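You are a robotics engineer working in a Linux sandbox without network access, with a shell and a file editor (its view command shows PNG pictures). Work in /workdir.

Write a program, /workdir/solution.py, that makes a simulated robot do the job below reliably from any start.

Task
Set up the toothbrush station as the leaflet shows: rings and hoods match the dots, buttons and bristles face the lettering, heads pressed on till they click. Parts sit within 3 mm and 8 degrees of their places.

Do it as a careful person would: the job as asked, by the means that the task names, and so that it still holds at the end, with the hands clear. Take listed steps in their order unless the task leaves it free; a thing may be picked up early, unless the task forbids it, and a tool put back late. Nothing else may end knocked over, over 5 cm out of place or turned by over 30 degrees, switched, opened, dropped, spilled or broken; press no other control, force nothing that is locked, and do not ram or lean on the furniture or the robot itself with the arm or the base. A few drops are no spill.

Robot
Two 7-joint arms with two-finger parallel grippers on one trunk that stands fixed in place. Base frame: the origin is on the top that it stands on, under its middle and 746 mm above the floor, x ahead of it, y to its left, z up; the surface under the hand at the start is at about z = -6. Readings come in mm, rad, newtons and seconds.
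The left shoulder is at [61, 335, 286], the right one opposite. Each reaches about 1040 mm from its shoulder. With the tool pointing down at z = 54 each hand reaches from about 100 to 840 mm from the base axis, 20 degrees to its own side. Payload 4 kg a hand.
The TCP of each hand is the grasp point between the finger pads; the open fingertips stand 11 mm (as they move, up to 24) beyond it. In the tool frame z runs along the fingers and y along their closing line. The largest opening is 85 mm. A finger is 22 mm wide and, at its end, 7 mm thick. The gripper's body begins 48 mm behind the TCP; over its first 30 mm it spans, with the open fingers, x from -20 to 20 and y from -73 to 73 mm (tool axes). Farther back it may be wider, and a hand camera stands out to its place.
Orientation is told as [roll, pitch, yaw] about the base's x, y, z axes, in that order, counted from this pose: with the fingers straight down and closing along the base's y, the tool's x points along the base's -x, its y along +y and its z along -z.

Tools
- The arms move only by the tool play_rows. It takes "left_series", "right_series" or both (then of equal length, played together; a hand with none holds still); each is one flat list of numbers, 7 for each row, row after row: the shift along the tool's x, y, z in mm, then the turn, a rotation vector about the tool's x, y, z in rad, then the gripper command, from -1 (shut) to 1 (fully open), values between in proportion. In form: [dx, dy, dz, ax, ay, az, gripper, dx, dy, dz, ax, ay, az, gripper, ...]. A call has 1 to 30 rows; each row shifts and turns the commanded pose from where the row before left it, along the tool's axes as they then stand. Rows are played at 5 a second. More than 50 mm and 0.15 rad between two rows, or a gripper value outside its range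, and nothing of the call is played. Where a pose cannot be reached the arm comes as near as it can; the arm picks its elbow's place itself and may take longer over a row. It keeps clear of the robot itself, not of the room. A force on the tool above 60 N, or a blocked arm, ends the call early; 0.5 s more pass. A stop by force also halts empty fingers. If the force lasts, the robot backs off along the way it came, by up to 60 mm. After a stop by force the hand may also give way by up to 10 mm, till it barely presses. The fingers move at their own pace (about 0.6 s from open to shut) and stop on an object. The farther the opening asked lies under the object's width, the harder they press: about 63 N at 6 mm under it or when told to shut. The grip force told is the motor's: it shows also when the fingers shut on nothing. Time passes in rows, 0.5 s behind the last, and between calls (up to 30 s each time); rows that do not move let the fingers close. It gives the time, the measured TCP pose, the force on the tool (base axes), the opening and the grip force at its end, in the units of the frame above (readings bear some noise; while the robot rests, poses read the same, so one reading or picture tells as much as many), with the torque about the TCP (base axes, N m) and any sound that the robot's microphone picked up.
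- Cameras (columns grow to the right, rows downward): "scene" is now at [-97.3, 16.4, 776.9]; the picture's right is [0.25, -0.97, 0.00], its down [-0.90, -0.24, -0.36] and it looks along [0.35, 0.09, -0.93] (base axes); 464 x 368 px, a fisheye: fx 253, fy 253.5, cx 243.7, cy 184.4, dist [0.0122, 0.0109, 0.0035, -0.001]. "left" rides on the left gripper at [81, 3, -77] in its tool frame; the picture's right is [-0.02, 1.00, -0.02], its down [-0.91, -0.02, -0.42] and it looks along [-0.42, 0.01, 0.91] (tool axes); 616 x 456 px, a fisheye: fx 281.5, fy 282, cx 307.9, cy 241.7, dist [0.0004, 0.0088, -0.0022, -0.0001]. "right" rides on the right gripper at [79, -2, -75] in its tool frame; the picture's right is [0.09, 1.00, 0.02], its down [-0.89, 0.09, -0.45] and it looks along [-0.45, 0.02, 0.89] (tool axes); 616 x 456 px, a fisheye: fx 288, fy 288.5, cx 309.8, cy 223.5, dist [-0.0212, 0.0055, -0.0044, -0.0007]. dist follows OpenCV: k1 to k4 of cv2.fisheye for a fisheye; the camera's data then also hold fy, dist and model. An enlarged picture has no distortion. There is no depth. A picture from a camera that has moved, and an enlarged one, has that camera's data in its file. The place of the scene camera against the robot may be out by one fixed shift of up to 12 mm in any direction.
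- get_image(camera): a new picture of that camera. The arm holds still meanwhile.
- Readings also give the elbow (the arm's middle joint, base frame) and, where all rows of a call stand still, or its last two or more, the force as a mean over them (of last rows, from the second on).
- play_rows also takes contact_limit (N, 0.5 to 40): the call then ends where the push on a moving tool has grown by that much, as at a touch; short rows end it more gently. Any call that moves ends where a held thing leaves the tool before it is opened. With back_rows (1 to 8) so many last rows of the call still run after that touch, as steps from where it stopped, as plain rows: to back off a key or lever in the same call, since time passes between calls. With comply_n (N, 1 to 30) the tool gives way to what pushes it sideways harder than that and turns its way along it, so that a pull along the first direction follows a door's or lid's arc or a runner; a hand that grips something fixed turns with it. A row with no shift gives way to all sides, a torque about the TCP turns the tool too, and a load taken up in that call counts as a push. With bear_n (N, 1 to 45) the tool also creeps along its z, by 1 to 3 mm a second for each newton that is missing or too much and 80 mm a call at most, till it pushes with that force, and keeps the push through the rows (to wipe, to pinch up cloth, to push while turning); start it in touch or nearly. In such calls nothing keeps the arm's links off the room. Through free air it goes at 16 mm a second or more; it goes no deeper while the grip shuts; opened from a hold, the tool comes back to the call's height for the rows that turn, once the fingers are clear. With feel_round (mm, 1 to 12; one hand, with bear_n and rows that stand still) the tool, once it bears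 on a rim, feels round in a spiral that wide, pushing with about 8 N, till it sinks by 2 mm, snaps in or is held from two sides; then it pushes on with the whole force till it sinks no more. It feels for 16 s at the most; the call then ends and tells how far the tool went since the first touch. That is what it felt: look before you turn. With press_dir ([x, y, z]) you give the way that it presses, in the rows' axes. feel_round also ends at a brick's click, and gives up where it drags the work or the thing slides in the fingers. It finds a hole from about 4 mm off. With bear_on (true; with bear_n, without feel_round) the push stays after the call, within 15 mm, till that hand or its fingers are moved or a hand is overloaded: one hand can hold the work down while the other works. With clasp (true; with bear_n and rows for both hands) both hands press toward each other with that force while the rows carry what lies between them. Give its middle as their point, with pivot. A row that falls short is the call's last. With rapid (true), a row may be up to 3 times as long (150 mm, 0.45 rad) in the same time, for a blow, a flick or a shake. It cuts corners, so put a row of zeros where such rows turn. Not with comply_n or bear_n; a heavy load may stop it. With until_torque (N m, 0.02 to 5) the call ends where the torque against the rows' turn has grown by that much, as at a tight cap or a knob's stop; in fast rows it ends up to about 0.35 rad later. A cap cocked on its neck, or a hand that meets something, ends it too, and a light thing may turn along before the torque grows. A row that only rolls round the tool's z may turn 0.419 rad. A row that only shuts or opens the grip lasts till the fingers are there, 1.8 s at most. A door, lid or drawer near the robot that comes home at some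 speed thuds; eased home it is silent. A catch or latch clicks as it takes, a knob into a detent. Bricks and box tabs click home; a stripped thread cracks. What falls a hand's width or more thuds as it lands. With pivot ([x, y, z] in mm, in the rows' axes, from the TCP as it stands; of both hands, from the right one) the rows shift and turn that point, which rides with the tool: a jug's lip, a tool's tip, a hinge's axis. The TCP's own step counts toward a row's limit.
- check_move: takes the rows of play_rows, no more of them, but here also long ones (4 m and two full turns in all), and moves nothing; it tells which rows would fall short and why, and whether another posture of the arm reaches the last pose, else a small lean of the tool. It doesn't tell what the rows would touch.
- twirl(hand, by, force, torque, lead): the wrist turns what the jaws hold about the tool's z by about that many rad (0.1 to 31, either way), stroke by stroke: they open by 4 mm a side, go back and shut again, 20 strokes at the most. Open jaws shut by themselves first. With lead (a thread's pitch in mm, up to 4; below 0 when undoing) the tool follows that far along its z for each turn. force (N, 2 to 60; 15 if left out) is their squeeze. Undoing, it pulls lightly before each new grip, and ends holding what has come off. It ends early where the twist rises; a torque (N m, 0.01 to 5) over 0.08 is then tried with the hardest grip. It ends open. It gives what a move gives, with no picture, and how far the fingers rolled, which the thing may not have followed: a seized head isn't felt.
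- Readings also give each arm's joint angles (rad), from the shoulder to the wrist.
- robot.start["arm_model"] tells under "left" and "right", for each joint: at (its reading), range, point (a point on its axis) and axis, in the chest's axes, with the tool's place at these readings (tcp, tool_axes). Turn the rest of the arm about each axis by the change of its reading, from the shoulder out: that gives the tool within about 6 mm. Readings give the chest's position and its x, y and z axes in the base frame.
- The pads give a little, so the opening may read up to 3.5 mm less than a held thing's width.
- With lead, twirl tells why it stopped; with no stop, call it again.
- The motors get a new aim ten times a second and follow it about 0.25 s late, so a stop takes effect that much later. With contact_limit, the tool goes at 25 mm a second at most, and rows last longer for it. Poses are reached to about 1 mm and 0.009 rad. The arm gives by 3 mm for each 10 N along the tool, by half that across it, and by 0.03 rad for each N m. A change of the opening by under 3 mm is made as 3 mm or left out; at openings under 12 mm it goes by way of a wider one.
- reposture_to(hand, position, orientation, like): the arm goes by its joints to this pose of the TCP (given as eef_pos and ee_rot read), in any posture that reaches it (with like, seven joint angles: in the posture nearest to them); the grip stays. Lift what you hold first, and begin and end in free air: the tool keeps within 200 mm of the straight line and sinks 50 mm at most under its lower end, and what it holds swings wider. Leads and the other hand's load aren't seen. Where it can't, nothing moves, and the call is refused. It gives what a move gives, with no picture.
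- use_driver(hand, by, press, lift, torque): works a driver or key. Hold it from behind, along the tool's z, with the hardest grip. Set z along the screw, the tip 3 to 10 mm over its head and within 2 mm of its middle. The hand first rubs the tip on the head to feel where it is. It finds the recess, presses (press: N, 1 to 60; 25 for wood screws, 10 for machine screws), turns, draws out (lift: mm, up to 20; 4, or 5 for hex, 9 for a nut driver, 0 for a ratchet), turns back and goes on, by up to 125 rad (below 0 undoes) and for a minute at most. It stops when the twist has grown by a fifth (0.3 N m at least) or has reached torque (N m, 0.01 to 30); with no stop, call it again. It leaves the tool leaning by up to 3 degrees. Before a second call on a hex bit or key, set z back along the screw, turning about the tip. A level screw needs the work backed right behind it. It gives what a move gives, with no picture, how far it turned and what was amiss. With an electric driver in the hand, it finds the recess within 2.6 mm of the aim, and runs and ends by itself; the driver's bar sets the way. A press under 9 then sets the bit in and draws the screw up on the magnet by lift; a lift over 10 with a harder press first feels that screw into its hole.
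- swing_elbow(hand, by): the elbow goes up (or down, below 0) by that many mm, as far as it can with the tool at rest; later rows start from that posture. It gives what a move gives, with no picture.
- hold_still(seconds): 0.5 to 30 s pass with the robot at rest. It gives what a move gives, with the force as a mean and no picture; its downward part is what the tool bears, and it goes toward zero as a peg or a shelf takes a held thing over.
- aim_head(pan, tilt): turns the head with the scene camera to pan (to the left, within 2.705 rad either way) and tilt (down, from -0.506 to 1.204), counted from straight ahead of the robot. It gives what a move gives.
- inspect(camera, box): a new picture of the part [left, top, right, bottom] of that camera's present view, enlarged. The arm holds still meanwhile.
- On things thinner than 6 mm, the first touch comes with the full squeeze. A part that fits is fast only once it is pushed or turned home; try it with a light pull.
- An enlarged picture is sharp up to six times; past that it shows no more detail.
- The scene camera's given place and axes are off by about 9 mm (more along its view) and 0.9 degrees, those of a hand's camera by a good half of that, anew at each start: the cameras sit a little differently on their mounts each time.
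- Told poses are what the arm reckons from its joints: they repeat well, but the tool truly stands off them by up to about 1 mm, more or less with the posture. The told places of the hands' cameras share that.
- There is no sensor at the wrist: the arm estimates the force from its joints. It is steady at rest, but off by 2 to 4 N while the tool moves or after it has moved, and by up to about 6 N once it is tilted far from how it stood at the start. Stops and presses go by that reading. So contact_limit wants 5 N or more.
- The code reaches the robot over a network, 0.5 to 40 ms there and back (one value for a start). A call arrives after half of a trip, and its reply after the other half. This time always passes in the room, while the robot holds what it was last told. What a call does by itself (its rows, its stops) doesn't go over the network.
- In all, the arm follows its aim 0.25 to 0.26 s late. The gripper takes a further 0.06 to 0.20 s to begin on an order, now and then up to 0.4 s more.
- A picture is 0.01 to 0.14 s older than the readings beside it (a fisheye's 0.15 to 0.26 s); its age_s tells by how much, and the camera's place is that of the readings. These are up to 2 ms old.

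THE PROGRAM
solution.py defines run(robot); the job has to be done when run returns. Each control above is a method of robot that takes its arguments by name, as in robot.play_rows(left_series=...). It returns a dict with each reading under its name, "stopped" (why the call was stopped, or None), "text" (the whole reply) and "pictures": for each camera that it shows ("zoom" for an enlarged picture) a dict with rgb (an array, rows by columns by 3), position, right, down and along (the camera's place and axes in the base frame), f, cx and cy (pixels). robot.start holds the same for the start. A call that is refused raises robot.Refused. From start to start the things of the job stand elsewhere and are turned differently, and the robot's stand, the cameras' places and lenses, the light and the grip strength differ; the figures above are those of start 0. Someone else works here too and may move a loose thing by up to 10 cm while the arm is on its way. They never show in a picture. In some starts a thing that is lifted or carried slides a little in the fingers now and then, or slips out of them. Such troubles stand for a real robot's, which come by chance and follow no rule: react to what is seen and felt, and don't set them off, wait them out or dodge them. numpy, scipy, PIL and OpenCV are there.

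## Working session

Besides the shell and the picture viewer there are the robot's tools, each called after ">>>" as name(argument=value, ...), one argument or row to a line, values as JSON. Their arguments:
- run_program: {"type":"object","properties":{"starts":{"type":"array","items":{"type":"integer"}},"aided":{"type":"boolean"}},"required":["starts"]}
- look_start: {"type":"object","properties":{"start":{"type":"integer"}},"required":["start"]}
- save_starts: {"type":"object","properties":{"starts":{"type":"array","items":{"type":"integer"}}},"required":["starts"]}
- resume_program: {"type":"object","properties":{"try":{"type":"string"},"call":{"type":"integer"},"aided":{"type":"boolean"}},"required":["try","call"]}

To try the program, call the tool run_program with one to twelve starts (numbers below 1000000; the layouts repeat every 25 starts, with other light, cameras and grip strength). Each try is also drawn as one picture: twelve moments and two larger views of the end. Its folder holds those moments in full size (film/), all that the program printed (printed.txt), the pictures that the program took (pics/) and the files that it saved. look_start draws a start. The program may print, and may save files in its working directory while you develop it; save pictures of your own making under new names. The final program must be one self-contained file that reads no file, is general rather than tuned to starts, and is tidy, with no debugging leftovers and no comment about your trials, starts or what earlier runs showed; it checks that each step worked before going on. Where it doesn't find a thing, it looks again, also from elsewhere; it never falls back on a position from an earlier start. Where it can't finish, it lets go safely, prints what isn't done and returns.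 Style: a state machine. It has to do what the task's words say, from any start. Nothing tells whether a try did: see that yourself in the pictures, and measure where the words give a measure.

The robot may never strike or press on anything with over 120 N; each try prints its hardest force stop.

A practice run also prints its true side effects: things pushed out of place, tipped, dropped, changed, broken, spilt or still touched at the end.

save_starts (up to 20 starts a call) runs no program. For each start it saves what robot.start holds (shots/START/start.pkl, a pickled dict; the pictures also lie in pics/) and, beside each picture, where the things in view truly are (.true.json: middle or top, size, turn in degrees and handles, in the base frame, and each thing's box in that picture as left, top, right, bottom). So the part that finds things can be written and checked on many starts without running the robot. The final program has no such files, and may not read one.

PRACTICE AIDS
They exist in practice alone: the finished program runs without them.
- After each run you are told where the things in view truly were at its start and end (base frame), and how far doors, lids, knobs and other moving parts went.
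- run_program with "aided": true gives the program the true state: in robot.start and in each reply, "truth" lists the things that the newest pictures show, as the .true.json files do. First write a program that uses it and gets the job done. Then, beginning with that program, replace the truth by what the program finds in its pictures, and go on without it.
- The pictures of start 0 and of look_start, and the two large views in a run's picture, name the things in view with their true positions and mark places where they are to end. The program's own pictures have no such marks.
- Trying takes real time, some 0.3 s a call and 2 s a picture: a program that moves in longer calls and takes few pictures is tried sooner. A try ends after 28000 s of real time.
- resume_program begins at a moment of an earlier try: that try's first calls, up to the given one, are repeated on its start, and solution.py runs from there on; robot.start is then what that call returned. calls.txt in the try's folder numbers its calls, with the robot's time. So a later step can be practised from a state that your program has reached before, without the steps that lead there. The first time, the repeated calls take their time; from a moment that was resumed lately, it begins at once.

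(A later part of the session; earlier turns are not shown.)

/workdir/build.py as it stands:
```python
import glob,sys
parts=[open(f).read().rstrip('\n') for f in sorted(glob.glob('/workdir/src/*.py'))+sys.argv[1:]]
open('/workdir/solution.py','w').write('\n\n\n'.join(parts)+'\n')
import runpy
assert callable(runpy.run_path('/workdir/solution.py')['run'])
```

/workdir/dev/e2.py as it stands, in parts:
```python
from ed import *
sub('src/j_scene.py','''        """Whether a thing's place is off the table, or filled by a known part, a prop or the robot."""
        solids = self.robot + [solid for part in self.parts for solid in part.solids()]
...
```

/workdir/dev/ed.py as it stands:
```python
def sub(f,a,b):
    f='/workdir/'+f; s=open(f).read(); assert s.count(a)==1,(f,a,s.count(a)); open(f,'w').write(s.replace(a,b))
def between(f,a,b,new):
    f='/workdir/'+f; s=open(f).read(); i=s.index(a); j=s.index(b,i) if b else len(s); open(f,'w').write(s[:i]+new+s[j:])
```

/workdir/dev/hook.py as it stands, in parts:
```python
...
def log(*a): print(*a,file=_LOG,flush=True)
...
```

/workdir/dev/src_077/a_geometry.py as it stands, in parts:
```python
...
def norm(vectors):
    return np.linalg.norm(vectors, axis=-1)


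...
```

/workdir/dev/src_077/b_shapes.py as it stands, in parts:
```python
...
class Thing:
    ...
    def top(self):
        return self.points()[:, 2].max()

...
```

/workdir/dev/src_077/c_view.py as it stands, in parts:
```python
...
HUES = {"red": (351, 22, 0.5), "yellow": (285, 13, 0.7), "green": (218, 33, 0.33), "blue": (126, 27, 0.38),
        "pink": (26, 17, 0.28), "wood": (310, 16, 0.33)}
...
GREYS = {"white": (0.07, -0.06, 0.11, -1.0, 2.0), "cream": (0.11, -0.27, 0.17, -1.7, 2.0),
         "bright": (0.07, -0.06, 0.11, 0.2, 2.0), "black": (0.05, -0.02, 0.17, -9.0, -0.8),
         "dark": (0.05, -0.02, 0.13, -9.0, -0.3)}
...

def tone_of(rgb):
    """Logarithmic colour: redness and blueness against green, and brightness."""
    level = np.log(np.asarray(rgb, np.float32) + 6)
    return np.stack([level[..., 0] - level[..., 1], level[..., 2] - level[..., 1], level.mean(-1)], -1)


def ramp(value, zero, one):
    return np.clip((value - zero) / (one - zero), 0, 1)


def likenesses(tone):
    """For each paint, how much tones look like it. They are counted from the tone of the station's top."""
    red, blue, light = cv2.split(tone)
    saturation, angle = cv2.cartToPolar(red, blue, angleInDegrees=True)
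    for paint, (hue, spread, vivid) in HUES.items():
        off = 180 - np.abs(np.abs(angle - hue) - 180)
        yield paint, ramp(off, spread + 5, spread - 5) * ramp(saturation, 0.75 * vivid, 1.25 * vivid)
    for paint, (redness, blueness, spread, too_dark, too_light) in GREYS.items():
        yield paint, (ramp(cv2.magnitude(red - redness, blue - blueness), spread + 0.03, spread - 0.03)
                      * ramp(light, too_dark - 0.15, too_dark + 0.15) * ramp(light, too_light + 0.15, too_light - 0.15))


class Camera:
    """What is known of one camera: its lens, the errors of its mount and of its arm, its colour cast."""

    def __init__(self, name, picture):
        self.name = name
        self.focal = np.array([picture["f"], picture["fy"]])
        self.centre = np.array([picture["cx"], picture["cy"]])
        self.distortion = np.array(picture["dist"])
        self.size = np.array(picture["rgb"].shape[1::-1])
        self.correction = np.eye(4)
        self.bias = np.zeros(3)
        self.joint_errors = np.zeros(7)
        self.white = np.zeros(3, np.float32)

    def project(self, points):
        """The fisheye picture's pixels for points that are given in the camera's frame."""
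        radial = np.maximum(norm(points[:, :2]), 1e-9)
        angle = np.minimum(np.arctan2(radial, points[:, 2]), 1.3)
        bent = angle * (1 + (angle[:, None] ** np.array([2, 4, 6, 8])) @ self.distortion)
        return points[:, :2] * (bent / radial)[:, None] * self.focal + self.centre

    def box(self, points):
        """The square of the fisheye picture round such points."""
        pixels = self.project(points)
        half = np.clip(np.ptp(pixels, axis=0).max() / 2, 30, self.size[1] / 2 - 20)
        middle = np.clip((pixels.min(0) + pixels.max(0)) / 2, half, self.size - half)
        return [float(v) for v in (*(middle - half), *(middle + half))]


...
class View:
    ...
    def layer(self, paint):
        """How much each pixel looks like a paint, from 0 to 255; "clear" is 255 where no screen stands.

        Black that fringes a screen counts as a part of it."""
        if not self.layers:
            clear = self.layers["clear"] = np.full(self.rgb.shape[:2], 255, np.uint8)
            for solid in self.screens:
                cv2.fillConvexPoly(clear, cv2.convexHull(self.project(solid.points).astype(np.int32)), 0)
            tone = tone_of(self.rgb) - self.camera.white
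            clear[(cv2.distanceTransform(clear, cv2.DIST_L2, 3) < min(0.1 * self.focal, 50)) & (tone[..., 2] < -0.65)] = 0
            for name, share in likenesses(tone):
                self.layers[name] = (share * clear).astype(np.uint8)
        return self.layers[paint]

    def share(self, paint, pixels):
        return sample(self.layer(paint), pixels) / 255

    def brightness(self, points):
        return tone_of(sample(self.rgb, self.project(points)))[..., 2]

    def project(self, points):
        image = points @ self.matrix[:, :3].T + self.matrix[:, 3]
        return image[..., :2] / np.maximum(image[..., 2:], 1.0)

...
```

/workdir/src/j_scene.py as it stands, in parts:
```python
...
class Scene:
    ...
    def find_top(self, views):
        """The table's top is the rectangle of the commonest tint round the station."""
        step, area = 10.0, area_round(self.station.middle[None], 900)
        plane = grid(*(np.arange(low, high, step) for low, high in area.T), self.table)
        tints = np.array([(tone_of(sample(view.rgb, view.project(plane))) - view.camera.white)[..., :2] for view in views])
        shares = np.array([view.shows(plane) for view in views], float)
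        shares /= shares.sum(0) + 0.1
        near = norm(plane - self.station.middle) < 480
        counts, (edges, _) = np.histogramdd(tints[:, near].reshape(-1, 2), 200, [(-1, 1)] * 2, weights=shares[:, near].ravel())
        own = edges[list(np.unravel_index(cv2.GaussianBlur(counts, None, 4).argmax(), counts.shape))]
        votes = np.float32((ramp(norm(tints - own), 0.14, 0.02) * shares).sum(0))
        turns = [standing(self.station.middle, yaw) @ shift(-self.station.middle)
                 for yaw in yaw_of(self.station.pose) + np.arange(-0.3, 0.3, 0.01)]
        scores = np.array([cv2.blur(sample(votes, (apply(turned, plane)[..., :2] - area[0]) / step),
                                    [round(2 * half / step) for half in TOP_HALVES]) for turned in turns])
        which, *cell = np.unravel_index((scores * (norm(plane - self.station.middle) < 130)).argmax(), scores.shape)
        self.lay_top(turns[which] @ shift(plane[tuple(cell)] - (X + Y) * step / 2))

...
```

View /workdir/pics/a.png

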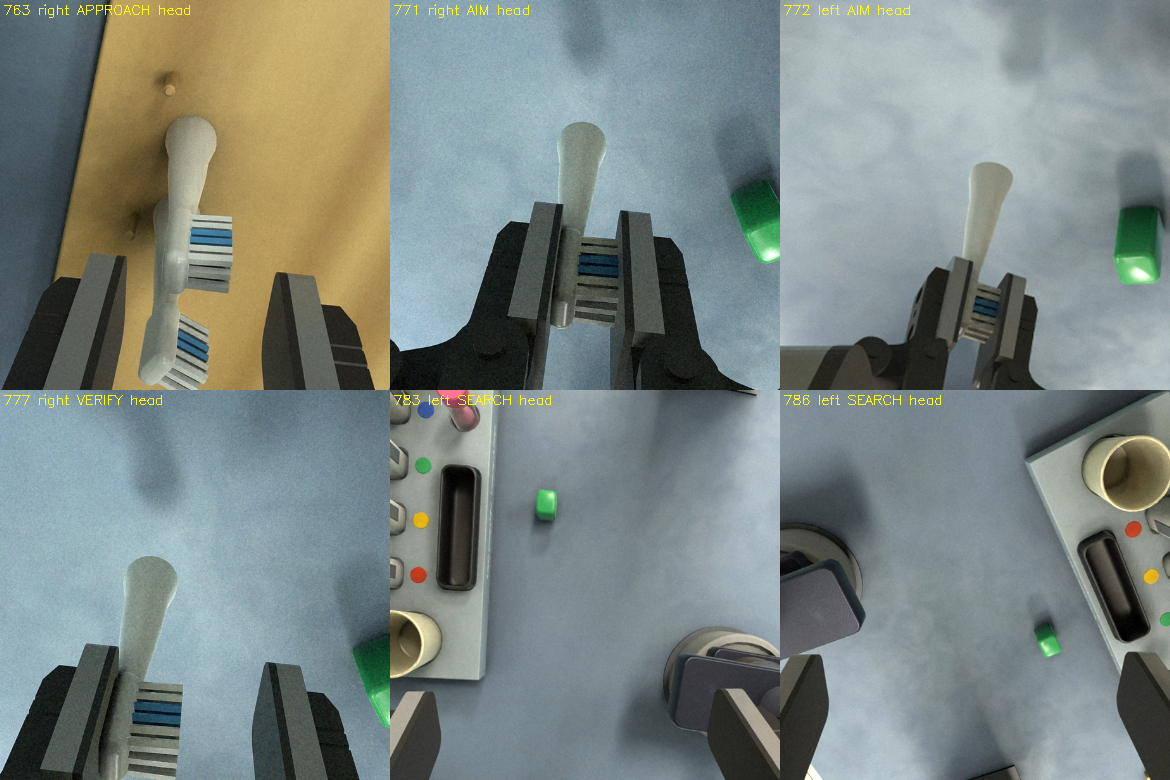

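>>> run_program(
  starts=[323,324,325,327,328,329,330,331,332,333,334,335],
)

```text
start 323: the program did not end by itself; ended at 114 s after 116 calls; force stops 0; side effects: none; picture: runs/082_start323/film.png
truly, at the start (base frame, mm): toothbrush handle middle [846.0, 252.0, 80.0], turned -21.0 degrees; red hood middle [372.0, 184.0, 10.0], turned 121.0 degrees; toothbrush handle middle [792.0, 246.0, 82.0], turned -25.0 degrees; yellow ring middle [479.0, 210.0, 0.0], turned -115.0 degrees; yellow hood middle [159.0, -110.0, 10.0], turned 65.0 degrees; toothbrush handle middle [737.0, 240.0, 80.0], turned -51.0 degrees; green ring middle [252.0, 298.0, 0.0], turned -172.0 degrees; green hood middle [265.0, 225.0, 10.0], turned -144.0 degrees; toothbrush handle middle [683.0, 234.0, 80.0], turned 1.0 degrees; blue ring middle [125.0, 112.0, 10.0], turned 74.0 degrees; blue hood middle [70.0, 130.0, 10.0], turned 30.0 degrees; rinsing beaker middle [668.0, -21.0, 34.0], turned 113.0 degrees; rinsing beaker middle [786.0, 125.0, 34.0], turned 56.0 degrees; floss tray middle [240.0, -99.0, 12.0], turned 103.0 degrees; sand timer middle [847.0, -4.0, 31.0], turned 109.0 degrees; brush head middle [293.0, 23.0, 44.0], turned 161.0 degrees
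truly, at the end (base frame, mm): toothbrush handle middle [846.0, 252.0, 80.0], turned -21.0 degrees; red ring middle [63.0, -127.0, 0.0], turned -84.0 degrees; red hood middle [372.0, 184.0, 10.0], turned 121.0 degrees; toothbrush handle middle [792.0, 246.0, 82.0], turned -25.0 degrees; yellow ring middle [479.0, 210.0, 0.0], turned -115.0 degrees; yellow hood middle [159.0, -110.0, 10.0], turned 65.0 degrees; toothbrush handle middle [737.0, 240.0, 80.0], turned -51.0 degrees; green ring middle [252.0, 298.0, 0.0], turned -172.0 degrees; green hood middle [265.0, 225.0, 10.0], turned -144.0 degrees; toothbrush handle middle [683.0, 234.0, 80.0], turned 1.0 degrees; blue ring middle [125.0, 112.0, 10.0], turned 74.0 degrees; blue hood middle [70.0, 130.0, 10.0], turned 30.0 degrees; rinsing beaker middle [668.0, -21.0, 34.0], turned 113.0 degrees; rinsing beaker middle [786.0, 125.0, 34.0], turned 56.0 degrees; floss tray middle [240.0, -99.0, 12.0], turned 103.0 degrees; sand timer middle [847.0, -4.0, 31.0], turned 109.0 degrees

start 324: the program ran to its end; ended at 1197 s after 808 calls; force stops 0; side effects: none; picture: runs/082_start324/film.png
truly, at the start (base frame, mm): toothbrush handle middle [301.0, 488.0, 79.0], turned -128.0 degrees; red ring middle [536.0, -280.0, -2.0], turned 44.0 degrees; red hood middle [261.0, -370.0, 8.0], turned 19.0 degrees; toothbrush handle middle [296.0, 436.0, 74.0], turned 79.0 degrees; yellow ring middle [198.0, 60.0, -2.0], turned 34.0 degrees; yellow hood middle [214.0, -264.0, 18.0], turned -177.0 degrees; toothbrush handle middle [290.0, 385.0, 74.0], turned -80.0 degrees; green ring middle [141.0, 76.0, -2.0], turned -60.0 degrees; green hood middle [213.0, -397.0, 8.0], turned -37.0 degrees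; toothbrush handle middle [285.0, 333.0, 74.0], turned 6.0 degrees; blue ring middle [458.0, -179.0, -2.0], turned 84.0 degrees; blue hood middle [167.0, -169.0, 8.0], turned 82.0 degrees; rinsing beaker middle [455.0, 312.0, 31.0], turned 18.0 degrees; rinsing beaker middle [506.0, 433.0, 31.0], turned 158.0 degrees; floss tray middle [391.0, -275.0, 10.0], turned 156.0 degrees; sand timer middle [238.0, 177.0, 28.0], turned 49.0 degrees
truly, at the end (base frame, mm): toothbrush handle middle [366.0, 17.0, 80.0], turned -109.0 degrees; red ring middle [398.0, 103.0, 128.0], turned 99.0 degrees; red hood middle [394.0, 105.0, 194.0], turned -110.0 degrees; toothbrush handle middle [381.0, 61.0, 80.0], turned -110.0 degrees; yellow ring middle [381.0, 61.0, 128.0], turned 13.0 degrees; yellow hood middle [377.0, 62.0, 194.0], turned 70.0 degrees; toothbrush handle middle [398.0, 103.0, 80.0], turned -109.0 degrees; green ring middle [365.0, 17.0, 128.0], turned -79.0 degrees; green hood middle [362.0, 18.0, 194.0], turned -110.0 degrees; toothbrush handle middle [351.0, -27.0, 80.0], turned -109.0 degrees; blue ring middle [351.0, -27.0, 128.0], turned -175.0 degrees; blue hood middle [347.0, -24.0, 194.0], turned -109.0 degrees; rinsing beaker middle [308.0, -70.0, 42.0], turned -47.0 degrees; rinsing beaker middle [392.0, 164.0, 42.0], turned 126.0 degrees; floss tray middle [327.0, 85.0, 21.0], turned -109.0 degrees; sand timer middle [295.0, -5.0, 39.0], turned 44.0 degrees
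The toothbrush station is set up.

start 325: the program ran to its end; ended at 2172 s after 1216 calls; force stops 0; side effects: none; picture: runs/082_start325/film.png
truly, at the start (base frame, mm): toothbrush handle middle [209.0, 358.0, 83.0], turned -160.0 degrees; red ring middle [340.0, -335.0, 9.0], turned -38.0 degrees; red hood middle [236.0, -459.0, 9.0], turned 20.0 degrees; toothbrush handle middle [197.0, 301.0, 83.0], turned -134.0 degrees; yellow ring middle [325.0, -243.0, -1.0], turned -124.0 degrees; yellow hood middle [392.0, -116.0, 9.0], turned -3.0 degrees; toothbrush handle middle [185.0, 245.0, 83.0], turned 80.0 degrees; green ring middle [553.0, -370.0, -1.0], turned 92.0 degrees; green hood middle [377.0, -485.0, 19.0], turned 141.0 degrees; toothbrush handle middle [173.0, 189.0, 83.0], turned 46.0 degrees; blue ring middle [174.0, -69.0, -1.0], turned -101.0 degrees; blue hood middle [148.0, -384.0, 9.0], turned 66.0 degrees; rinsing beaker middle [390.0, 494.0, 35.0], turned 147.0 degrees; rinsing beaker middle [364.0, 268.0, 35.0], turned -56.0 degrees; floss tray middle [20.0, -139.0, 12.0], turned 104.0 degrees; sand timer middle [437.0, 9.0, 31.0], turned -126.0 degrees
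truly, at the end (base frame, mm): toothbrush handle middle [319.0, -89.0, 90.0], turned -93.0 degrees; red ring middle [328.0, 66.0, 143.0], turned -50.0 degrees; red hood middle [324.0, 67.0, 216.0], turned 87.0 degrees; toothbrush handle middle [328.0, 66.0, 90.0], turned -93.0 degrees; yellow ring middle [324.0, 14.0, 143.0], turned 8.0 degrees; yellow hood middle [320.0, 15.0, 216.0], turned 86.0 degrees; toothbrush handle middle [324.0, 14.0, 90.0], turned -94.0 degrees; green ring middle [323.0, -37.0, 143.0], turned 159.0 degrees; green hood middle [318.0, -36.0, 216.0], turned -93.0 degrees; toothbrush handle middle [323.0, -37.0, 90.0], turned -94.0 degrees; blue ring middle [318.0, -89.0, 143.0], turned -105.0 degrees; blue hood middle [314.0, -89.0, 216.0], turned -93.0 degrees; rinsing beaker middle [303.0, 128.0, 47.0], turned 84.0 degrees; rinsing beaker middle [287.0, -147.0, 47.0], turned -104.0 degrees; floss tray middle [259.0, 22.0, 24.0], turned 87.0 degrees; sand timer middle [253.0, -81.0, 44.0], turned -114.0 degrees
The toothbrush station is set up.

start 327: the program did not end by itself; ended at 168 s after 133 calls; force stops 0; side effects: none; picture: runs/082_start327/film.png
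truly, at the start (base frame, mm): toothbrush handle middle [305.0, 289.0, 74.0], turned 81.0 degrees; red ring middle [331.0, -489.0, -6.0], turned -156.0 degrees; red hood middle [203.0, -540.0, 4.0], turned 17.0 degrees; toothbrush handle middle [294.0, 236.0, 74.0], turned 137.0 degrees; yellow ring middle [411.0, -443.0, -6.0], turned 136.0 degrees; yellow hood middle [74.0, -473.0, 4.0], turned -148.0 degrees; toothbrush handle middle [282.0, 183.0, 74.0], turned -90.0 degrees; green ring middle [194.0, -445.0, 4.0], turned 46.0 degrees; green hood middle [188.0, -486.0, 14.0], turned 91.0 degrees; toothbrush handle middle [271.0, 130.0, 74.0], turned -153.0 degrees; blue ring middle [361.0, -181.0, -6.0], turned -76.0 degrees; blue hood middle [355.0, -272.0, 4.0], turned -108.0 degrees; rinsing beaker middle [431.0, 212.0, 28.0], turned 45.0 degrees; rinsing beaker middle [402.0, 94.0, 28.0], turned 86.0 degrees; floss tray middle [334.0, -403.0, 7.0], turned -109.0 degrees; sand timer middle [115.0, 122.0, 25.0], turned 36.0 degrees
truly, at the end (base frame, mm): toothbrush handle middle [305.0, 289.0, 74.0], turned 81.0 degrees; red ring middle [331.0, -489.0, -6.0], turned -156.0 degrees; red hood middle [203.0, -540.0, 4.0], turned 17.0 degrees; toothbrush handle middle [294.0, 236.0, 74.0], turned 137.0 degrees; yellow ring middle [411.0, -443.0, -6.0], turned 136.0 degrees; yellow hood middle [74.0, -473.0, 4.0], turned -148.0 degrees; toothbrush handle middle [282.0, 183.0, 74.0], turned -90.0 degrees; green ring middle [194.0, -445.0, 4.0], turned 46.0 degrees; green hood middle [188.0, -486.0, 14.0], turned 91.0 degrees; toothbrush handle middle [271.0, 130.0, 74.0], turned -153.0 degrees; blue ring middle [361.0, -181.0, -6.0], turned -76.0 degrees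; blue hood middle [355.0, -272.0, 4.0], turned -108.0 degrees; rinsing beaker middle [431.0, 212.0, 28.0], turned 45.0 degrees; rinsing beaker middle [402.0, 94.0, 28.0], turned 86.0 degrees; floss tray middle [334.0, -403.0, 7.0], turned -109.0 degrees; sand timer middle [115.0, 122.0, 25.0], turned 36.0 degrees

start 328: the program ran to its end; ended at 1296 s after 843 calls; force stops 0; side effects: none; picture: runs/082_start328/film.png
truly, at the start (base frame, mm): toothbrush handle middle [270.0, 347.0, 78.0], turned 2.0 degrees; red ring middle [385.0, -374.0, 2.0], turned -33.0 degrees; red hood middle [125.0, -417.0, 11.0], turned -162.0 degrees; toothbrush handle middle [261.0, 296.0, 78.0], turned -14.0 degrees; yellow ring middle [405.0, -512.0, 2.0], turned -131.0 degrees; yellow hood middle [241.0, -332.0, 21.0], turned -86.0 degrees; toothbrush handle middle [252.0, 244.0, 78.0], turned -177.0 degrees; green ring middle [515.0, -394.0, 2.0], turned 11.0 degrees; green hood middle [108.0, -139.0, 11.0], turned 119.0 degrees; toothbrush handle middle [242.0, 193.0, 78.0], turned -19.0 degrees; blue ring middle [323.0, -556.0, 2.0], turned 160.0 degrees; blue hood middle [377.0, -324.0, 11.0], turned -83.0 degrees; rinsing beaker middle [103.0, 224.0, 34.0], turned 131.0 degrees; rinsing beaker middle [351.0, 235.0, 34.0], turned -23.0 degrees; floss tray middle [11.0, -199.0, 14.0], turned -109.0 degrees; sand timer middle [456.0, 294.0, 31.0], turned -102.0 degrees
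truly, at the end (base frame, mm): toothbrush handle middle [307.0, 7.0, 84.0], turned -100.0 degrees; red ring middle [307.0, 7.0, 132.0], turned 49.0 degrees; red hood middle [303.0, 7.0, 198.0], turned -100.0 degrees; toothbrush handle middle [299.0, -39.0, 84.0], turned -100.0 degrees; yellow ring middle [299.0, -39.0, 132.0], turned -50.0 degrees; yellow hood middle [294.0, -39.0, 198.0], turned 80.0 degrees; toothbrush handle middle [293.0, -84.0, 84.0], turned -99.0 degrees; green ring middle [293.0, -84.0, 132.0], turned 75.0 degrees; green hood middle [289.0, -84.0, 198.0], turned -99.0 degrees; toothbrush handle middle [285.0, -130.0, 84.0], turned -99.0 degrees; blue ring middle [285.0, -130.0, 132.0], turned -105.0 degrees; blue hood middle [281.0, -129.0, 198.0], turned -99.0 degrees; rinsing beaker middle [290.0, 66.0, 45.0], turned -103.0 degrees; rinsing beaker middle [251.0, -181.0, 45.0], turned -77.0 degrees; floss tray middle [240.0, -25.0, 25.0], turned 81.0 degrees; sand timer middle [225.0, -117.0, 42.0], turned -171.0 degrees
The toothbrush station is set up.

start 329: the program ran to its end; ended at 1142 s after 744 calls; force stops 0; side effects: none; picture: runs/082_start329/film.png
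truly, at the start (base frame, mm): toothbrush handle middle [98.0, 222.0, 77.0], turned 8.0 degrees; red ring middle [336.0, -242.0, 9.0], turned -92.0 degrees; red hood middle [238.0, -189.0, 9.0], turned 84.0 degrees; toothbrush handle middle [106.0, 169.0, 77.0], turned 79.0 degrees; yellow ring middle [551.0, -448.0, -1.0], turned 106.0 degrees; yellow hood middle [291.0, -500.0, 9.0], turned 144.0 degrees; toothbrush handle middle [115.0, 116.0, 77.0], turned 109.0 degrees; green ring middle [605.0, -335.0, -1.0], turned -129.0 degrees; green hood middle [204.0, -11.0, 9.0], turned -19.0 degrees; toothbrush handle middle [123.0, 63.0, 78.0], turned -49.0 degrees; blue ring middle [200.0, -365.0, -1.0], turned 138.0 degrees; blue hood middle [385.0, -507.0, 9.0], turned 37.0 degrees; rinsing beaker middle [205.0, 350.0, 32.0], turned -82.0 degrees; rinsing beaker middle [298.0, 319.0, 32.0], turned 3.0 degrees; floss tray middle [508.0, -284.0, 11.0], turned -12.0 degrees; sand timer middle [418.0, -61.0, 29.0], turned -75.0 degrees
truly, at the end (base frame, mm): toothbrush handle middle [322.0, 44.0, 83.0], turned -79.0 degrees; red ring middle [322.0, 45.0, 133.0], turned 37.0 degrees; red hood middle [318.0, 43.0, 200.0], turned 100.0 degrees; toothbrush handle middle [332.0, -2.0, 83.0], turned -78.0 degrees; yellow ring middle [331.0, -2.0, 133.0], turned -168.0 degrees; yellow hood middle [327.0, -2.0, 200.0], turned -78.0 degrees; toothbrush handle middle [340.0, -49.0, 83.0], turned -80.0 degrees; green ring middle [340.0, -49.0, 133.0], turned -59.0 degrees; green hood middle [336.0, -49.0, 200.0], turned 101.0 degrees; toothbrush handle middle [349.0, -96.0, 83.0], turned -79.0 degrees; blue ring middle [349.0, -96.0, 133.0], turned 61.0 degrees; blue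 hood middle [345.0, -96.0, 201.0], turned 101.0 degrees; rinsing beaker middle [285.0, 95.0, 44.0], turned 109.0 degrees; rinsing beaker middle [333.0, -157.0, 44.0], turned -166.0 degrees; floss tray middle [270.0, -9.0, 23.0], turned 100.0 degrees; sand timer middle [287.0, -105.0, 41.0], turned -65.0 degrees
The toothbrush station is set up.

start 330: the program ran to its end; ended at 1280 s after 853 calls; force stops 0; side effects: none; picture: runs/082_start330/film.png
truly, at the start (base frame, mm): toothbrush handle middle [261.0, 445.0, 76.0], turned 113.0 degrees; red ring middle [430.0, -172.0, -1.0], turned 175.0 degrees; red hood middle [301.0, -441.0, 18.0], turned -30.0 degrees; toothbrush handle middle [268.0, 393.0, 76.0], turned 128.0 degrees; yellow ring middle [303.0, -228.0, 8.0], turned -179.0 degrees; yellow hood middle [212.0, -359.0, 8.0], turned -1.0 degrees; toothbrush handle middle [275.0, 340.0, 76.0], turned 82.0 degrees; green ring middle [191.0, -268.0, -1.0], turned -49.0 degrees; green hood middle [205.0, -457.0, 8.0], turned 105.0 degrees; toothbrush handle middle [282.0, 288.0, 76.0], turned -170.0 degrees; blue ring middle [377.0, -227.0, 8.0], turned -78.0 degrees; blue hood middle [237.0, -245.0, 4.0], turned 157.0 degrees; rinsing beaker middle [433.0, 489.0, 31.0], turned 42.0 degrees; rinsing beaker middle [338.0, 422.0, 31.0], turned -20.0 degrees; floss tray middle [505.0, -220.0, 11.0], turned -101.0 degrees; sand timer middle [179.0, -16.0, 29.0], turned 127.0 degrees
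truly, at the end (base frame, mm): toothbrush handle middle [307.0, 92.0, 82.0], turned -86.0 degrees; red ring middle [307.0, 92.0, 131.0], turned -151.0 degrees; red hood middle [303.0, 93.0, 198.0], turned 93.0 degrees; toothbrush handle middle [310.0, 45.0, 82.0], turned -86.0 degrees; yellow ring middle [310.0, 45.0, 131.0], turned -145.0 degrees; yellow hood middle [306.0, 45.0, 198.0], turned 93.0 degrees; toothbrush handle middle [313.0, -2.0, 82.0], turned -86.0 degrees; green ring middle [312.0, -2.0, 131.0], turned -120.0 degrees; green hood middle [309.0, -3.0, 198.0], turned 93.0 degrees; toothbrush handle middle [316.0, -48.0, 82.0], turned -86.0 degrees; blue ring middle [316.0, -48.0, 131.0], turned -151.0 degrees; blue hood middle [312.0, -47.0, 198.0], turned -87.0 degrees; rinsing beaker middle [278.0, 147.0, 43.0], turned -30.0 degrees; rinsing beaker middle [294.0, -108.0, 43.0], turned -91.0 degrees; floss tray middle [248.0, 48.0, 22.0], turned -87.0 degrees; sand timer middle [255.0, -50.0, 40.0], turned 100.0 degrees
The toothbrush station is set up.

start 331: the program ran to its end; ended at 1591 s after 995 calls; force stops 0; side effects: none; picture: runs/082_start331/film.png
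truly, at the start (base frame, mm): toothbrush handle middle [221.0, 325.0, 82.0], turned -79.0 degrees; red ring middle [33.0, -238.0, 4.0], turned -111.0 degrees; red hood middle [126.0, -112.0, 14.0], turned 24.0 degrees; toothbrush handle middle [202.0, 275.0, 82.0], turned -103.0 degrees; yellow ring middle [370.0, -305.0, 4.0], turned 172.0 degrees; yellow hood middle [124.0, -232.0, 14.0], turned 63.0 degrees; toothbrush handle middle [182.0, 226.0, 82.0], turned -119.0 degrees; green ring middle [104.0, -60.0, 4.0], turned 80.0 degrees; green hood middle [236.0, -517.0, 14.0], turned -2.0 degrees; toothbrush handle middle [163.0, 176.0, 82.0], turned 12.0 degrees; blue ring middle [151.0, -278.0, 14.0], turned 43.0 degrees; blue hood middle [326.0, -388.0, 14.0], turned 70.0 degrees; rinsing beaker middle [386.0, 133.0, 37.0], turned -67.0 degrees; rinsing beaker middle [482.0, 334.0, 37.0], turned -174.0 degrees; floss tray middle [386.0, -81.0, 16.0], turned 95.0 degrees; sand timer middle [393.0, 218.0, 34.0], turned -68.0 degrees
truly, at the end (base frame, mm): toothbrush handle middle [317.0, -3.0, 88.0], turned -98.0 degrees; red ring middle [317.0, -3.0, 137.0], turned -119.0 degrees; red hood middle [313.0, -2.0, 204.0], turned 80.0 degrees; toothbrush handle middle [310.0, -49.0, 88.0], turned -100.0 degrees; yellow ring middle [310.0, -50.0, 137.0], turned -138.0 degrees; yellow hood middle [305.0, -48.0, 204.0], turned 80.0 degrees; toothbrush handle middle [301.0, -97.0, 88.0], turned -100.0 degrees; green ring middle [301.0, -97.0, 137.0], turned 118.0 degrees; green hood middle [298.0, -95.0, 204.0], turned 80.0 degrees; toothbrush handle middle [294.0, -143.0, 88.0], turned -99.0 degrees; blue ring middle [293.0, -143.0, 137.0], turned -33.0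 degrees; blue hood middle [290.0, -142.0, 204.0], turned 81.0 degrees; rinsing beaker middle [258.0, -194.0, 48.0], turned -106.0 degrees; rinsing beaker middle [300.0, 58.0, 48.0], turned 132.0 degrees; floss tray middle [249.0, -36.0, 27.0], turned 81.0 degrees; sand timer middle [233.0, -130.0, 45.0], turned -122.0 degrees
The toothbrush station is set up.

start 332: the program did not end by itself; ended at 165 s after 131 calls; force stops 0; side effects: none; picture: runs/082_start332/film.png
truly, at the start (base frame, mm): toothbrush handle middle [207.0, 356.0, 77.0], turned -80.0 degrees; red ring middle [168.0, -504.0, -3.0], turned 94.0 degrees; red hood middle [486.0, -283.0, 7.0], turned -158.0 degrees; toothbrush handle middle [198.0, 302.0, 77.0], turned 130.0 degrees; yellow ring middle [364.0, -180.0, -3.0], turned 23.0 degrees; yellow hood middle [414.0, -296.0, 7.0], turned -5.0 degrees; toothbrush handle middle [190.0, 248.0, 77.0], turned 108.0 degrees; green ring middle [319.0, -581.0, -3.0], turned -65.0 degrees; green hood middle [473.0, -433.0, 7.0], turned -84.0 degrees; toothbrush handle middle [181.0, 194.0, 77.0], turned -114.0 degrees; blue ring middle [253.0, -509.0, -3.0], turned 107.0 degrees; blue hood middle [170.0, -377.0, 7.0], turned -11.0 degrees; rinsing beaker middle [342.0, 362.0, 31.0], turned -20.0 degrees; rinsing beaker middle [385.0, 283.0, 31.0], turned -42.0 degrees; floss tray middle [55.0, -156.0, 9.0], turned 32.0 degrees; sand timer middle [40.0, 124.0, 28.0], turned 94.0 degrees
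truly, at the end (base frame, mm): toothbrush handle middle [207.0, 356.0, 77.0], turned -80.0 degrees; red ring middle [168.0, -504.0, -3.0], turned 94.0 degrees; red hood middle [486.0, -283.0, 7.0], turned -158.0 degrees; toothbrush handle middle [198.0, 302.0, 77.0], turned 130.0 degrees; yellow ring middle [364.0, -180.0, -3.0], turned 23.0 degrees; yellow hood middle [414.0, -296.0, 7.0], turned -5.0 degrees; toothbrush handle middle [190.0, 248.0, 77.0], turned 108.0 degrees; green ring middle [319.0, -581.0, -3.0], turned -65.0 degrees; green hood middle [473.0, -433.0, 7.0], turned -84.0 degrees; toothbrush handle middle [181.0, 194.0, 77.0], turned -114.0 degrees; blue ring middle [253.0, -509.0, -3.0], turned 107.0 degrees; blue hood middle [170.0, -377.0, 7.0], turned -11.0 degrees; rinsing beaker middle [342.0, 362.0, 31.0], turned -20.0 degrees; rinsing beaker middle [385.0, 283.0, 31.0], turned -42.0 degrees; floss tray middle [55.0, -156.0, 9.0], turned 32.0 degrees; sand timer middle [40.0, 124.0, 28.0], turned 94.0 degrees

start 333: the program ran to its end; ended at 1393 s after 915 calls; force stops 0; side effects: none; picture: runs/082_start333/film.png
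truly, at the start (base frame, mm): toothbrush handle middle [314.0, 412.0, 76.0], turned 43.0 degrees; red ring middle [430.0, -170.0, -1.0], turned -17.0 degrees; red hood middle [153.0, -220.0, 9.0], turned -13.0 degrees; toothbrush handle middle [299.0, 362.0, 76.0], turned 169.0 degrees; yellow ring middle [210.0, -135.0, -1.0], turned -17.0 degrees; yellow hood middle [209.0, -476.0, 9.0], turned 161.0 degrees; toothbrush handle middle [285.0, 312.0, 76.0], turned 83.0 degrees; green ring middle [128.0, -389.0, -1.0], turned 160.0 degrees; green hood middle [389.0, -491.0, 9.0], turned -62.0 degrees; toothbrush handle middle [270.0, 261.0, 77.0], turned -3.0 degrees; blue ring middle [214.0, -337.0, -1.0], turned 73.0 degrees; blue hood middle [228.0, -390.0, 9.0], turned -16.0 degrees; rinsing beaker middle [144.0, 50.0, 32.0], turned 126.0 degrees; rinsing beaker middle [419.0, 311.0, 32.0], turned -179.0 degrees; floss tray middle [575.0, -340.0, 11.0], turned 164.0 degrees; sand timer middle [67.0, 225.0, 29.0], turned -105.0 degrees
truly, at the end (base frame, mm): toothbrush handle middle [338.0, -38.0, 82.0], turned -85.0 degrees; red ring middle [331.0, 56.0, 130.0], turned -12.0 degrees; red hood middle [326.0, 56.0, 197.0], turned 95.0 degrees; toothbrush handle middle [342.0, -84.0, 82.0], turned -85.0 degrees; yellow ring middle [334.0, 9.0, 130.0], turned -41.0 degrees; yellow hood middle [330.0, 9.0, 197.0], turned -85.0 degrees; toothbrush handle middle [334.0, 9.0, 82.0], turned -86.0 degrees; green ring middle [338.0, -37.0, 130.0], turned 121.0 degrees; green hood middle [335.0, -39.0, 197.0], turned 95.0 degrees; toothbrush handle middle [331.0, 56.0, 82.0], turned -85.0 degrees; blue ring middle [342.0, -83.0, 130.0], turned -44.0 degrees;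 blue hood middle [338.0, -84.0, 197.0], turned -85.0 degrees; rinsing beaker middle [321.0, -142.0, 43.0], turned 116.0 degrees; rinsing beaker middle [301.0, 110.0, 43.0], turned 140.0 degrees; floss tray middle [274.0, 9.0, 22.0], turned -85.0 degrees; sand timer middle [283.0, -86.0, 40.0], turned 33.0 degrees
The toothbrush station is set up.

start 334: the program did not end by itself; ended at 154 s after 126 calls; force stops 0; side effects: none; picture: runs/082_start334/film.png
truly, at the start (base frame, mm): toothbrush handle middle [217.0, 455.0, 78.0], turned -91.0 degrees; red ring middle [220.0, -255.0, -5.0], turned 44.0 degrees; red hood middle [261.0, -434.0, 15.0], turned -108.0 degrees; toothbrush handle middle [230.0, 400.0, 78.0], turned 76.0 degrees; yellow ring middle [207.0, -67.0, -5.0], turned -39.0 degrees; yellow hood middle [403.0, -425.0, 15.0], turned 171.0 degrees; toothbrush handle middle [244.0, 345.0, 78.0], turned -85.0 degrees; green ring middle [100.0, -223.0, -5.0], turned -64.0 degrees; green hood middle [155.0, -103.0, 6.0], turned -166.0 degrees; toothbrush handle middle [257.0, 290.0, 78.0], turned 6.0 degrees; blue ring middle [401.0, 49.0, -5.0], turned 167.0 degrees; blue hood middle [464.0, -401.0, 6.0], turned 40.0 degrees; rinsing beaker middle [384.0, 377.0, 30.0], turned -9.0 degrees; rinsing beaker middle [381.0, 303.0, 30.0], turned 152.0 degrees; floss tray middle [583.0, -283.0, 8.0], turned 145.0 degrees; sand timer middle [167.0, -4.0, 27.0], turned 154.0 degrees
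truly, at the end (base frame, mm): toothbrush handle middle [217.0, 455.0, 78.0], turned -91.0 degrees; red ring middle [220.0, -255.0, -5.0], turned 44.0 degrees; red hood middle [261.0, -434.0, 15.0], turned -108.0 degrees; toothbrush handle middle [230.0, 400.0, 78.0], turned 76.0 degrees; yellow ring middle [207.0, -67.0, -5.0], turned -39.0 degrees; yellow hood middle [403.0, -425.0, 15.0], turned 171.0 degrees; toothbrush handle middle [244.0, 345.0, 78.0], turned -85.0 degrees; green ring middle [100.0, -223.0, -5.0], turned -64.0 degrees; green hood middle [155.0, -103.0, 6.0], turned -166.0 degrees; toothbrush handle middle [257.0, 290.0, 78.0], turned 6.0 degrees; blue ring middle [401.0, 49.0, -5.0], turned 167.0 degrees; blue hood middle [464.0, -401.0, 6.0], turned 40.0 degrees; rinsing beaker middle [384.0, 377.0, 30.0], turned -9.0 degrees; rinsing beaker middle [381.0, 303.0, 30.0], turned 152.0 degrees; floss tray middle [583.0, -283.0, 8.0], turned 145.0 degrees; sand timer middle [167.0, -4.0, 27.0], turned 154.0 degrees

start 335: the program ran to its end; ended at 1551 s after 980 calls; force stops 0; side effects: none; picture: runs/082_start335/film.png
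truly, at the start (base frame, mm): toothbrush handle middle [186.0, 301.0, 85.0], turned -118.0 degrees; red ring middle [453.0, -119.0, -1.0], turned 167.0 degrees; red hood middle [435.0, -411.0, 10.0], turned -40.0 degrees; toothbrush handle middle [189.0, 243.0, 85.0], turned -98.0 degrees; yellow ring middle [486.0, -411.0, -1.0], turned -61.0 degrees; yellow hood middle [235.0, -379.0, 10.0], turned 175.0 degrees; toothbrush handle middle [193.0, 184.0, 85.0], turned -164.0 degrees; green ring middle [432.0, -228.0, -1.0], turned 98.0 degrees; green hood middle [197.0, -54.0, 10.0], turned 149.0 degrees; toothbrush handle middle [196.0, 126.0, 85.0], turned -146.0 degrees; blue ring middle [646.0, -267.0, -1.0], turned -27.0 degrees; blue hood middle [227.0, -198.0, 10.0], turned 30.0 degrees; rinsing beaker middle [393.0, 287.0, 35.0], turned 75.0 degrees; rinsing beaker middle [566.0, 293.0, 35.0], turned 67.0 degrees; floss tray middle [498.0, -312.0, 12.0], turned -86.0 degrees; sand timer middle [258.0, 342.0, 32.0], turned 130.0 degrees
truly, at the end (base frame, mm): toothbrush handle middle [367.0, 57.0, 91.0], turned -92.0 degrees; red ring middle [367.0, 56.0, 145.0], turned -176.0 degrees; red hood middle [362.0, 57.0, 219.0], turned 89.0 degrees; toothbrush handle middle [366.0, 5.0, 91.0], turned -90.0 degrees; yellow ring middle [366.0, 5.0, 145.0], turned -4.0 degrees; yellow hood middle [361.0, 5.0, 219.0], turned -91.0 degrees; toothbrush handle middle [365.0, -47.0, 91.0], turned -91.0 degrees; green ring middle [365.0, -47.0, 145.0], turned 125.0 degrees; green hood middle [360.0, -47.0, 219.0], turned 89.0 degrees; toothbrush handle middle [364.0, -100.0, 91.0], turned -90.0 degrees; blue ring middle [363.0, -101.0, 145.0], turned 22.0 degrees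; blue hood middle [359.0, -101.0, 219.0], turned -91.0 degrees; rinsing beaker middle [334.0, -160.0, 48.0], turned 14.0 degrees; rinsing beaker middle [340.0, 119.0, 48.0], turned -40.0 degrees; floss tray middle [300.0, 11.0, 25.0], turned 89.0 degrees; sand timer middle [296.0, -94.0, 44.0], turned 69.0 degrees
The toothbrush station is set up.
```

```bash
cd /workdir/dev && cp -r ../src src_082 && cat > e3.py <<'EOF'
from ed import *
between('src/c_view.py','def tone_of','def ramp','''def tone_of(rgb):
    """Logarithmic colour: redness and blueness against green, and brightness."""
    return np.log(np.asarray(rgb, np.float32) + 6) @ np.float32([(1, 0, 1 / 3), (-1, -1, 1 / 3), (0, 1, 1 / 3)])


''')
between('src/c_view.py','def likenesses','class Camera','''def likeness(paint, tone):
    """How much tones look like a paint. They are counted from the tone of the station's top."""
    red, blue, light = cv2.split(tone)
    if paint in HUES:
        hue, spread, vivid = HUES[paint]
        saturation, angle = cv2.cartToPolar(red, blue, angleInDegrees=True)
        off = 180 - np.abs(np.abs(angle - hue) - 180)
        return ramp(off, spread + 5, spread - 5) * ramp(saturation, 0.75 * vivid, 1.25 * vivid)
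    redness, blueness, spread, too_dark, too_light = GREYS[paint]
    return (ramp(cv2.magnitude(red - redness, blue - blueness), spread + 0.03, spread - 0.03)
            * ramp(light, too_dark - 0.15, too_dark + 0.15) * ramp(light, too_light + 0.15, too_light - 0.15))


''')
between('src/c_view.py','        Black that fringes','    def share','''        Black that fringes a screen counts as a part of it. To spare memory, only the last two paints are kept."""
        if paint not in self.layers:
            tone = tone_of(self.rgb) - self.camera.white
            if not self.layers:
                clear = self.layers["clear"] = np.full(self.rgb.shape[:2], 255, np.uint8)
                for solid in self.screens:
                    cv2.fillConvexPoly(clear, cv2.convexHull(self.project(solid.points).astype(np.int32)), 0)
                clear[(cv2.distanceTransform(clear, cv2.DIST_L2, 3) < min(0.1 * self.focal, 50)) & (tone[..., 2] < -0.65)] = 0
            for stale in list(self.layers)[1:-1]:
                del self.layers[stale]
            if paint != "clear":
                self.layers[paint] = (likeness(paint, tone) * self.layers["clear"]).astype(np.uint8)
        return self.layers[paint]

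''')
sub('src/j_scene.py','''for view in views], float)
        shares /=''','''for view in views], np.float32)
        shares /=''')
sub('src/j_scene.py','''        votes = np.float32((ramp(norm(tints - own), 0.14, 0.02) * shares).sum(0))''','''        votes = np.float32(sum(ramp(norm(tint - own), 0.14, 0.02) * share for tint, share in zip(tints, shares)))''')
EOF
python e3.py; sed -i 's/v.raw=d\[.cam.\]\[.rgb.\];/v.raw=None if NORAW else d["cam"]["rgb"];/' lib.py; sed -i '1a import os; NORAW=os.environ.get("NORAW")' lib.py; grep -n "likenesses" ../src/*.py; NORAW=1 python u7.py
```

```text
import now 96 shared 49 peak 95 t 0.6
53 Counter({(616, 616, 3): 53})
views now 159 shared 53 peak 159 t 1.0
station now 160 shared 55 peak 179 t 2.3
top now 189 shared 56 peak 223 t 2.7
leaflet now 210 shared 57 peak 223 t 6.5
board now 236 shared 58 peak 236 t 6.9
parts now 245 shared 58 peak 245 t 50.7
0.005567285536056164 20
strays handle now 229 shared 58 peak 256 t 55.0
strays tray now 248 shared 58 peak 256 t 59.4
strays head now 248 shared 58 peak 256 t 63.5
freed now 212 shared 58 peak 256 t 63.5
choose now 212 shared 58 peak 256 t 64.5
```

```bash
cd /workdir && python build.py dev/hook.py && rm -f log.txt && python rep.py 082 1500; grep -c thud runs/082*/log.txt
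```

```text
## 082_start323

## 082_start324
insert>AIM#499; wall 1339 cpu 129
## 082_start325
choose>SEARCH#172; found tray (297 132 9 | -3/87); choose>SEARCH#204; found tray (308 165 12 | -3/92); choose>SEARCH#234; found tray (312 165 15 | -3/92); DET#264 tray l58; approach>SEARCH#270; missing tray None []; search>SURVEY#314; found tray (19 -138 -9 | 103/8); DET#425 tray l27; == #604 handle WRENCH left cost 15 tilt 0 0 w 29 36 grasp [ -9 -0 131] (208 358 1 | 176/0) cpu 0; approach>SEARCH#890; found green ring (597 -458 -4 | 0/0); DET#1025 head r20
SLIP carry#1053; found head (404 -155 -4 | -65/0); wall 2193 cpu 414
## 082_start327

## 082_start328
DET#152 tray l26; DET#671 head r25; wall 1373 cpu 146
## 082_start329
approach>SEARCH#663; found green hood (111 -34 -5 | 159/0); wall 1317 cpu 133
## 082_start330
DET#807 blue hood r25; wall 1431 cpu 144
## 082_start331
approach>SEARCH#524; found head (265 -322 9 | -79/0); DET#649 head r23
SLIP carry#678; found head (373 -278 7 | -32/92); DET#730 head r39; DET#749 head r21; verify>SEARCH#767; found head (451 -458 7 | 145/94); DET#782 head r21; verify>SEARCH#800; found head (449 -460 7 | 138/94); DET#815 head r21; verify>SEARCH#834; found head (447 -465 8 | -122/92); DET#849 head r24; wall 1785 cpu 276
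## 082_start332

## 082_start333
SLIP carry#135; found timer (116 118 6 | -167/90); DET#169 timer r29
SLIP carry#594; found yellow ring (212 -1 4 | 10/90); DET#631 yellow ring l29; wall 1560 cpu 194
## 082_start334

## 082_start335
BAD handle[ 1 0 -0 ] 9/0; approach>SEARCH#694; found head (380 -240 3 | -56/92); DET#810 head r48; DET#828 head r25; wall 1700 cpu 208
runs/082_start323/log.txt:0
runs/082_start324/log.txt:0
runs/082_start325/log.txt:0
runs/082_start327/log.txt:0
runs/082_start328/log.txt:0
runs/082_start329/log.txt:0
runs/082_start330/log.txt:0
runs/082_start331/log.txt:0
runs/082_start332/log.txt:0
runs/082_start333/log.txt:0
runs/082_start334/log.txt:0
runs/082_start335/log.txt:0
```

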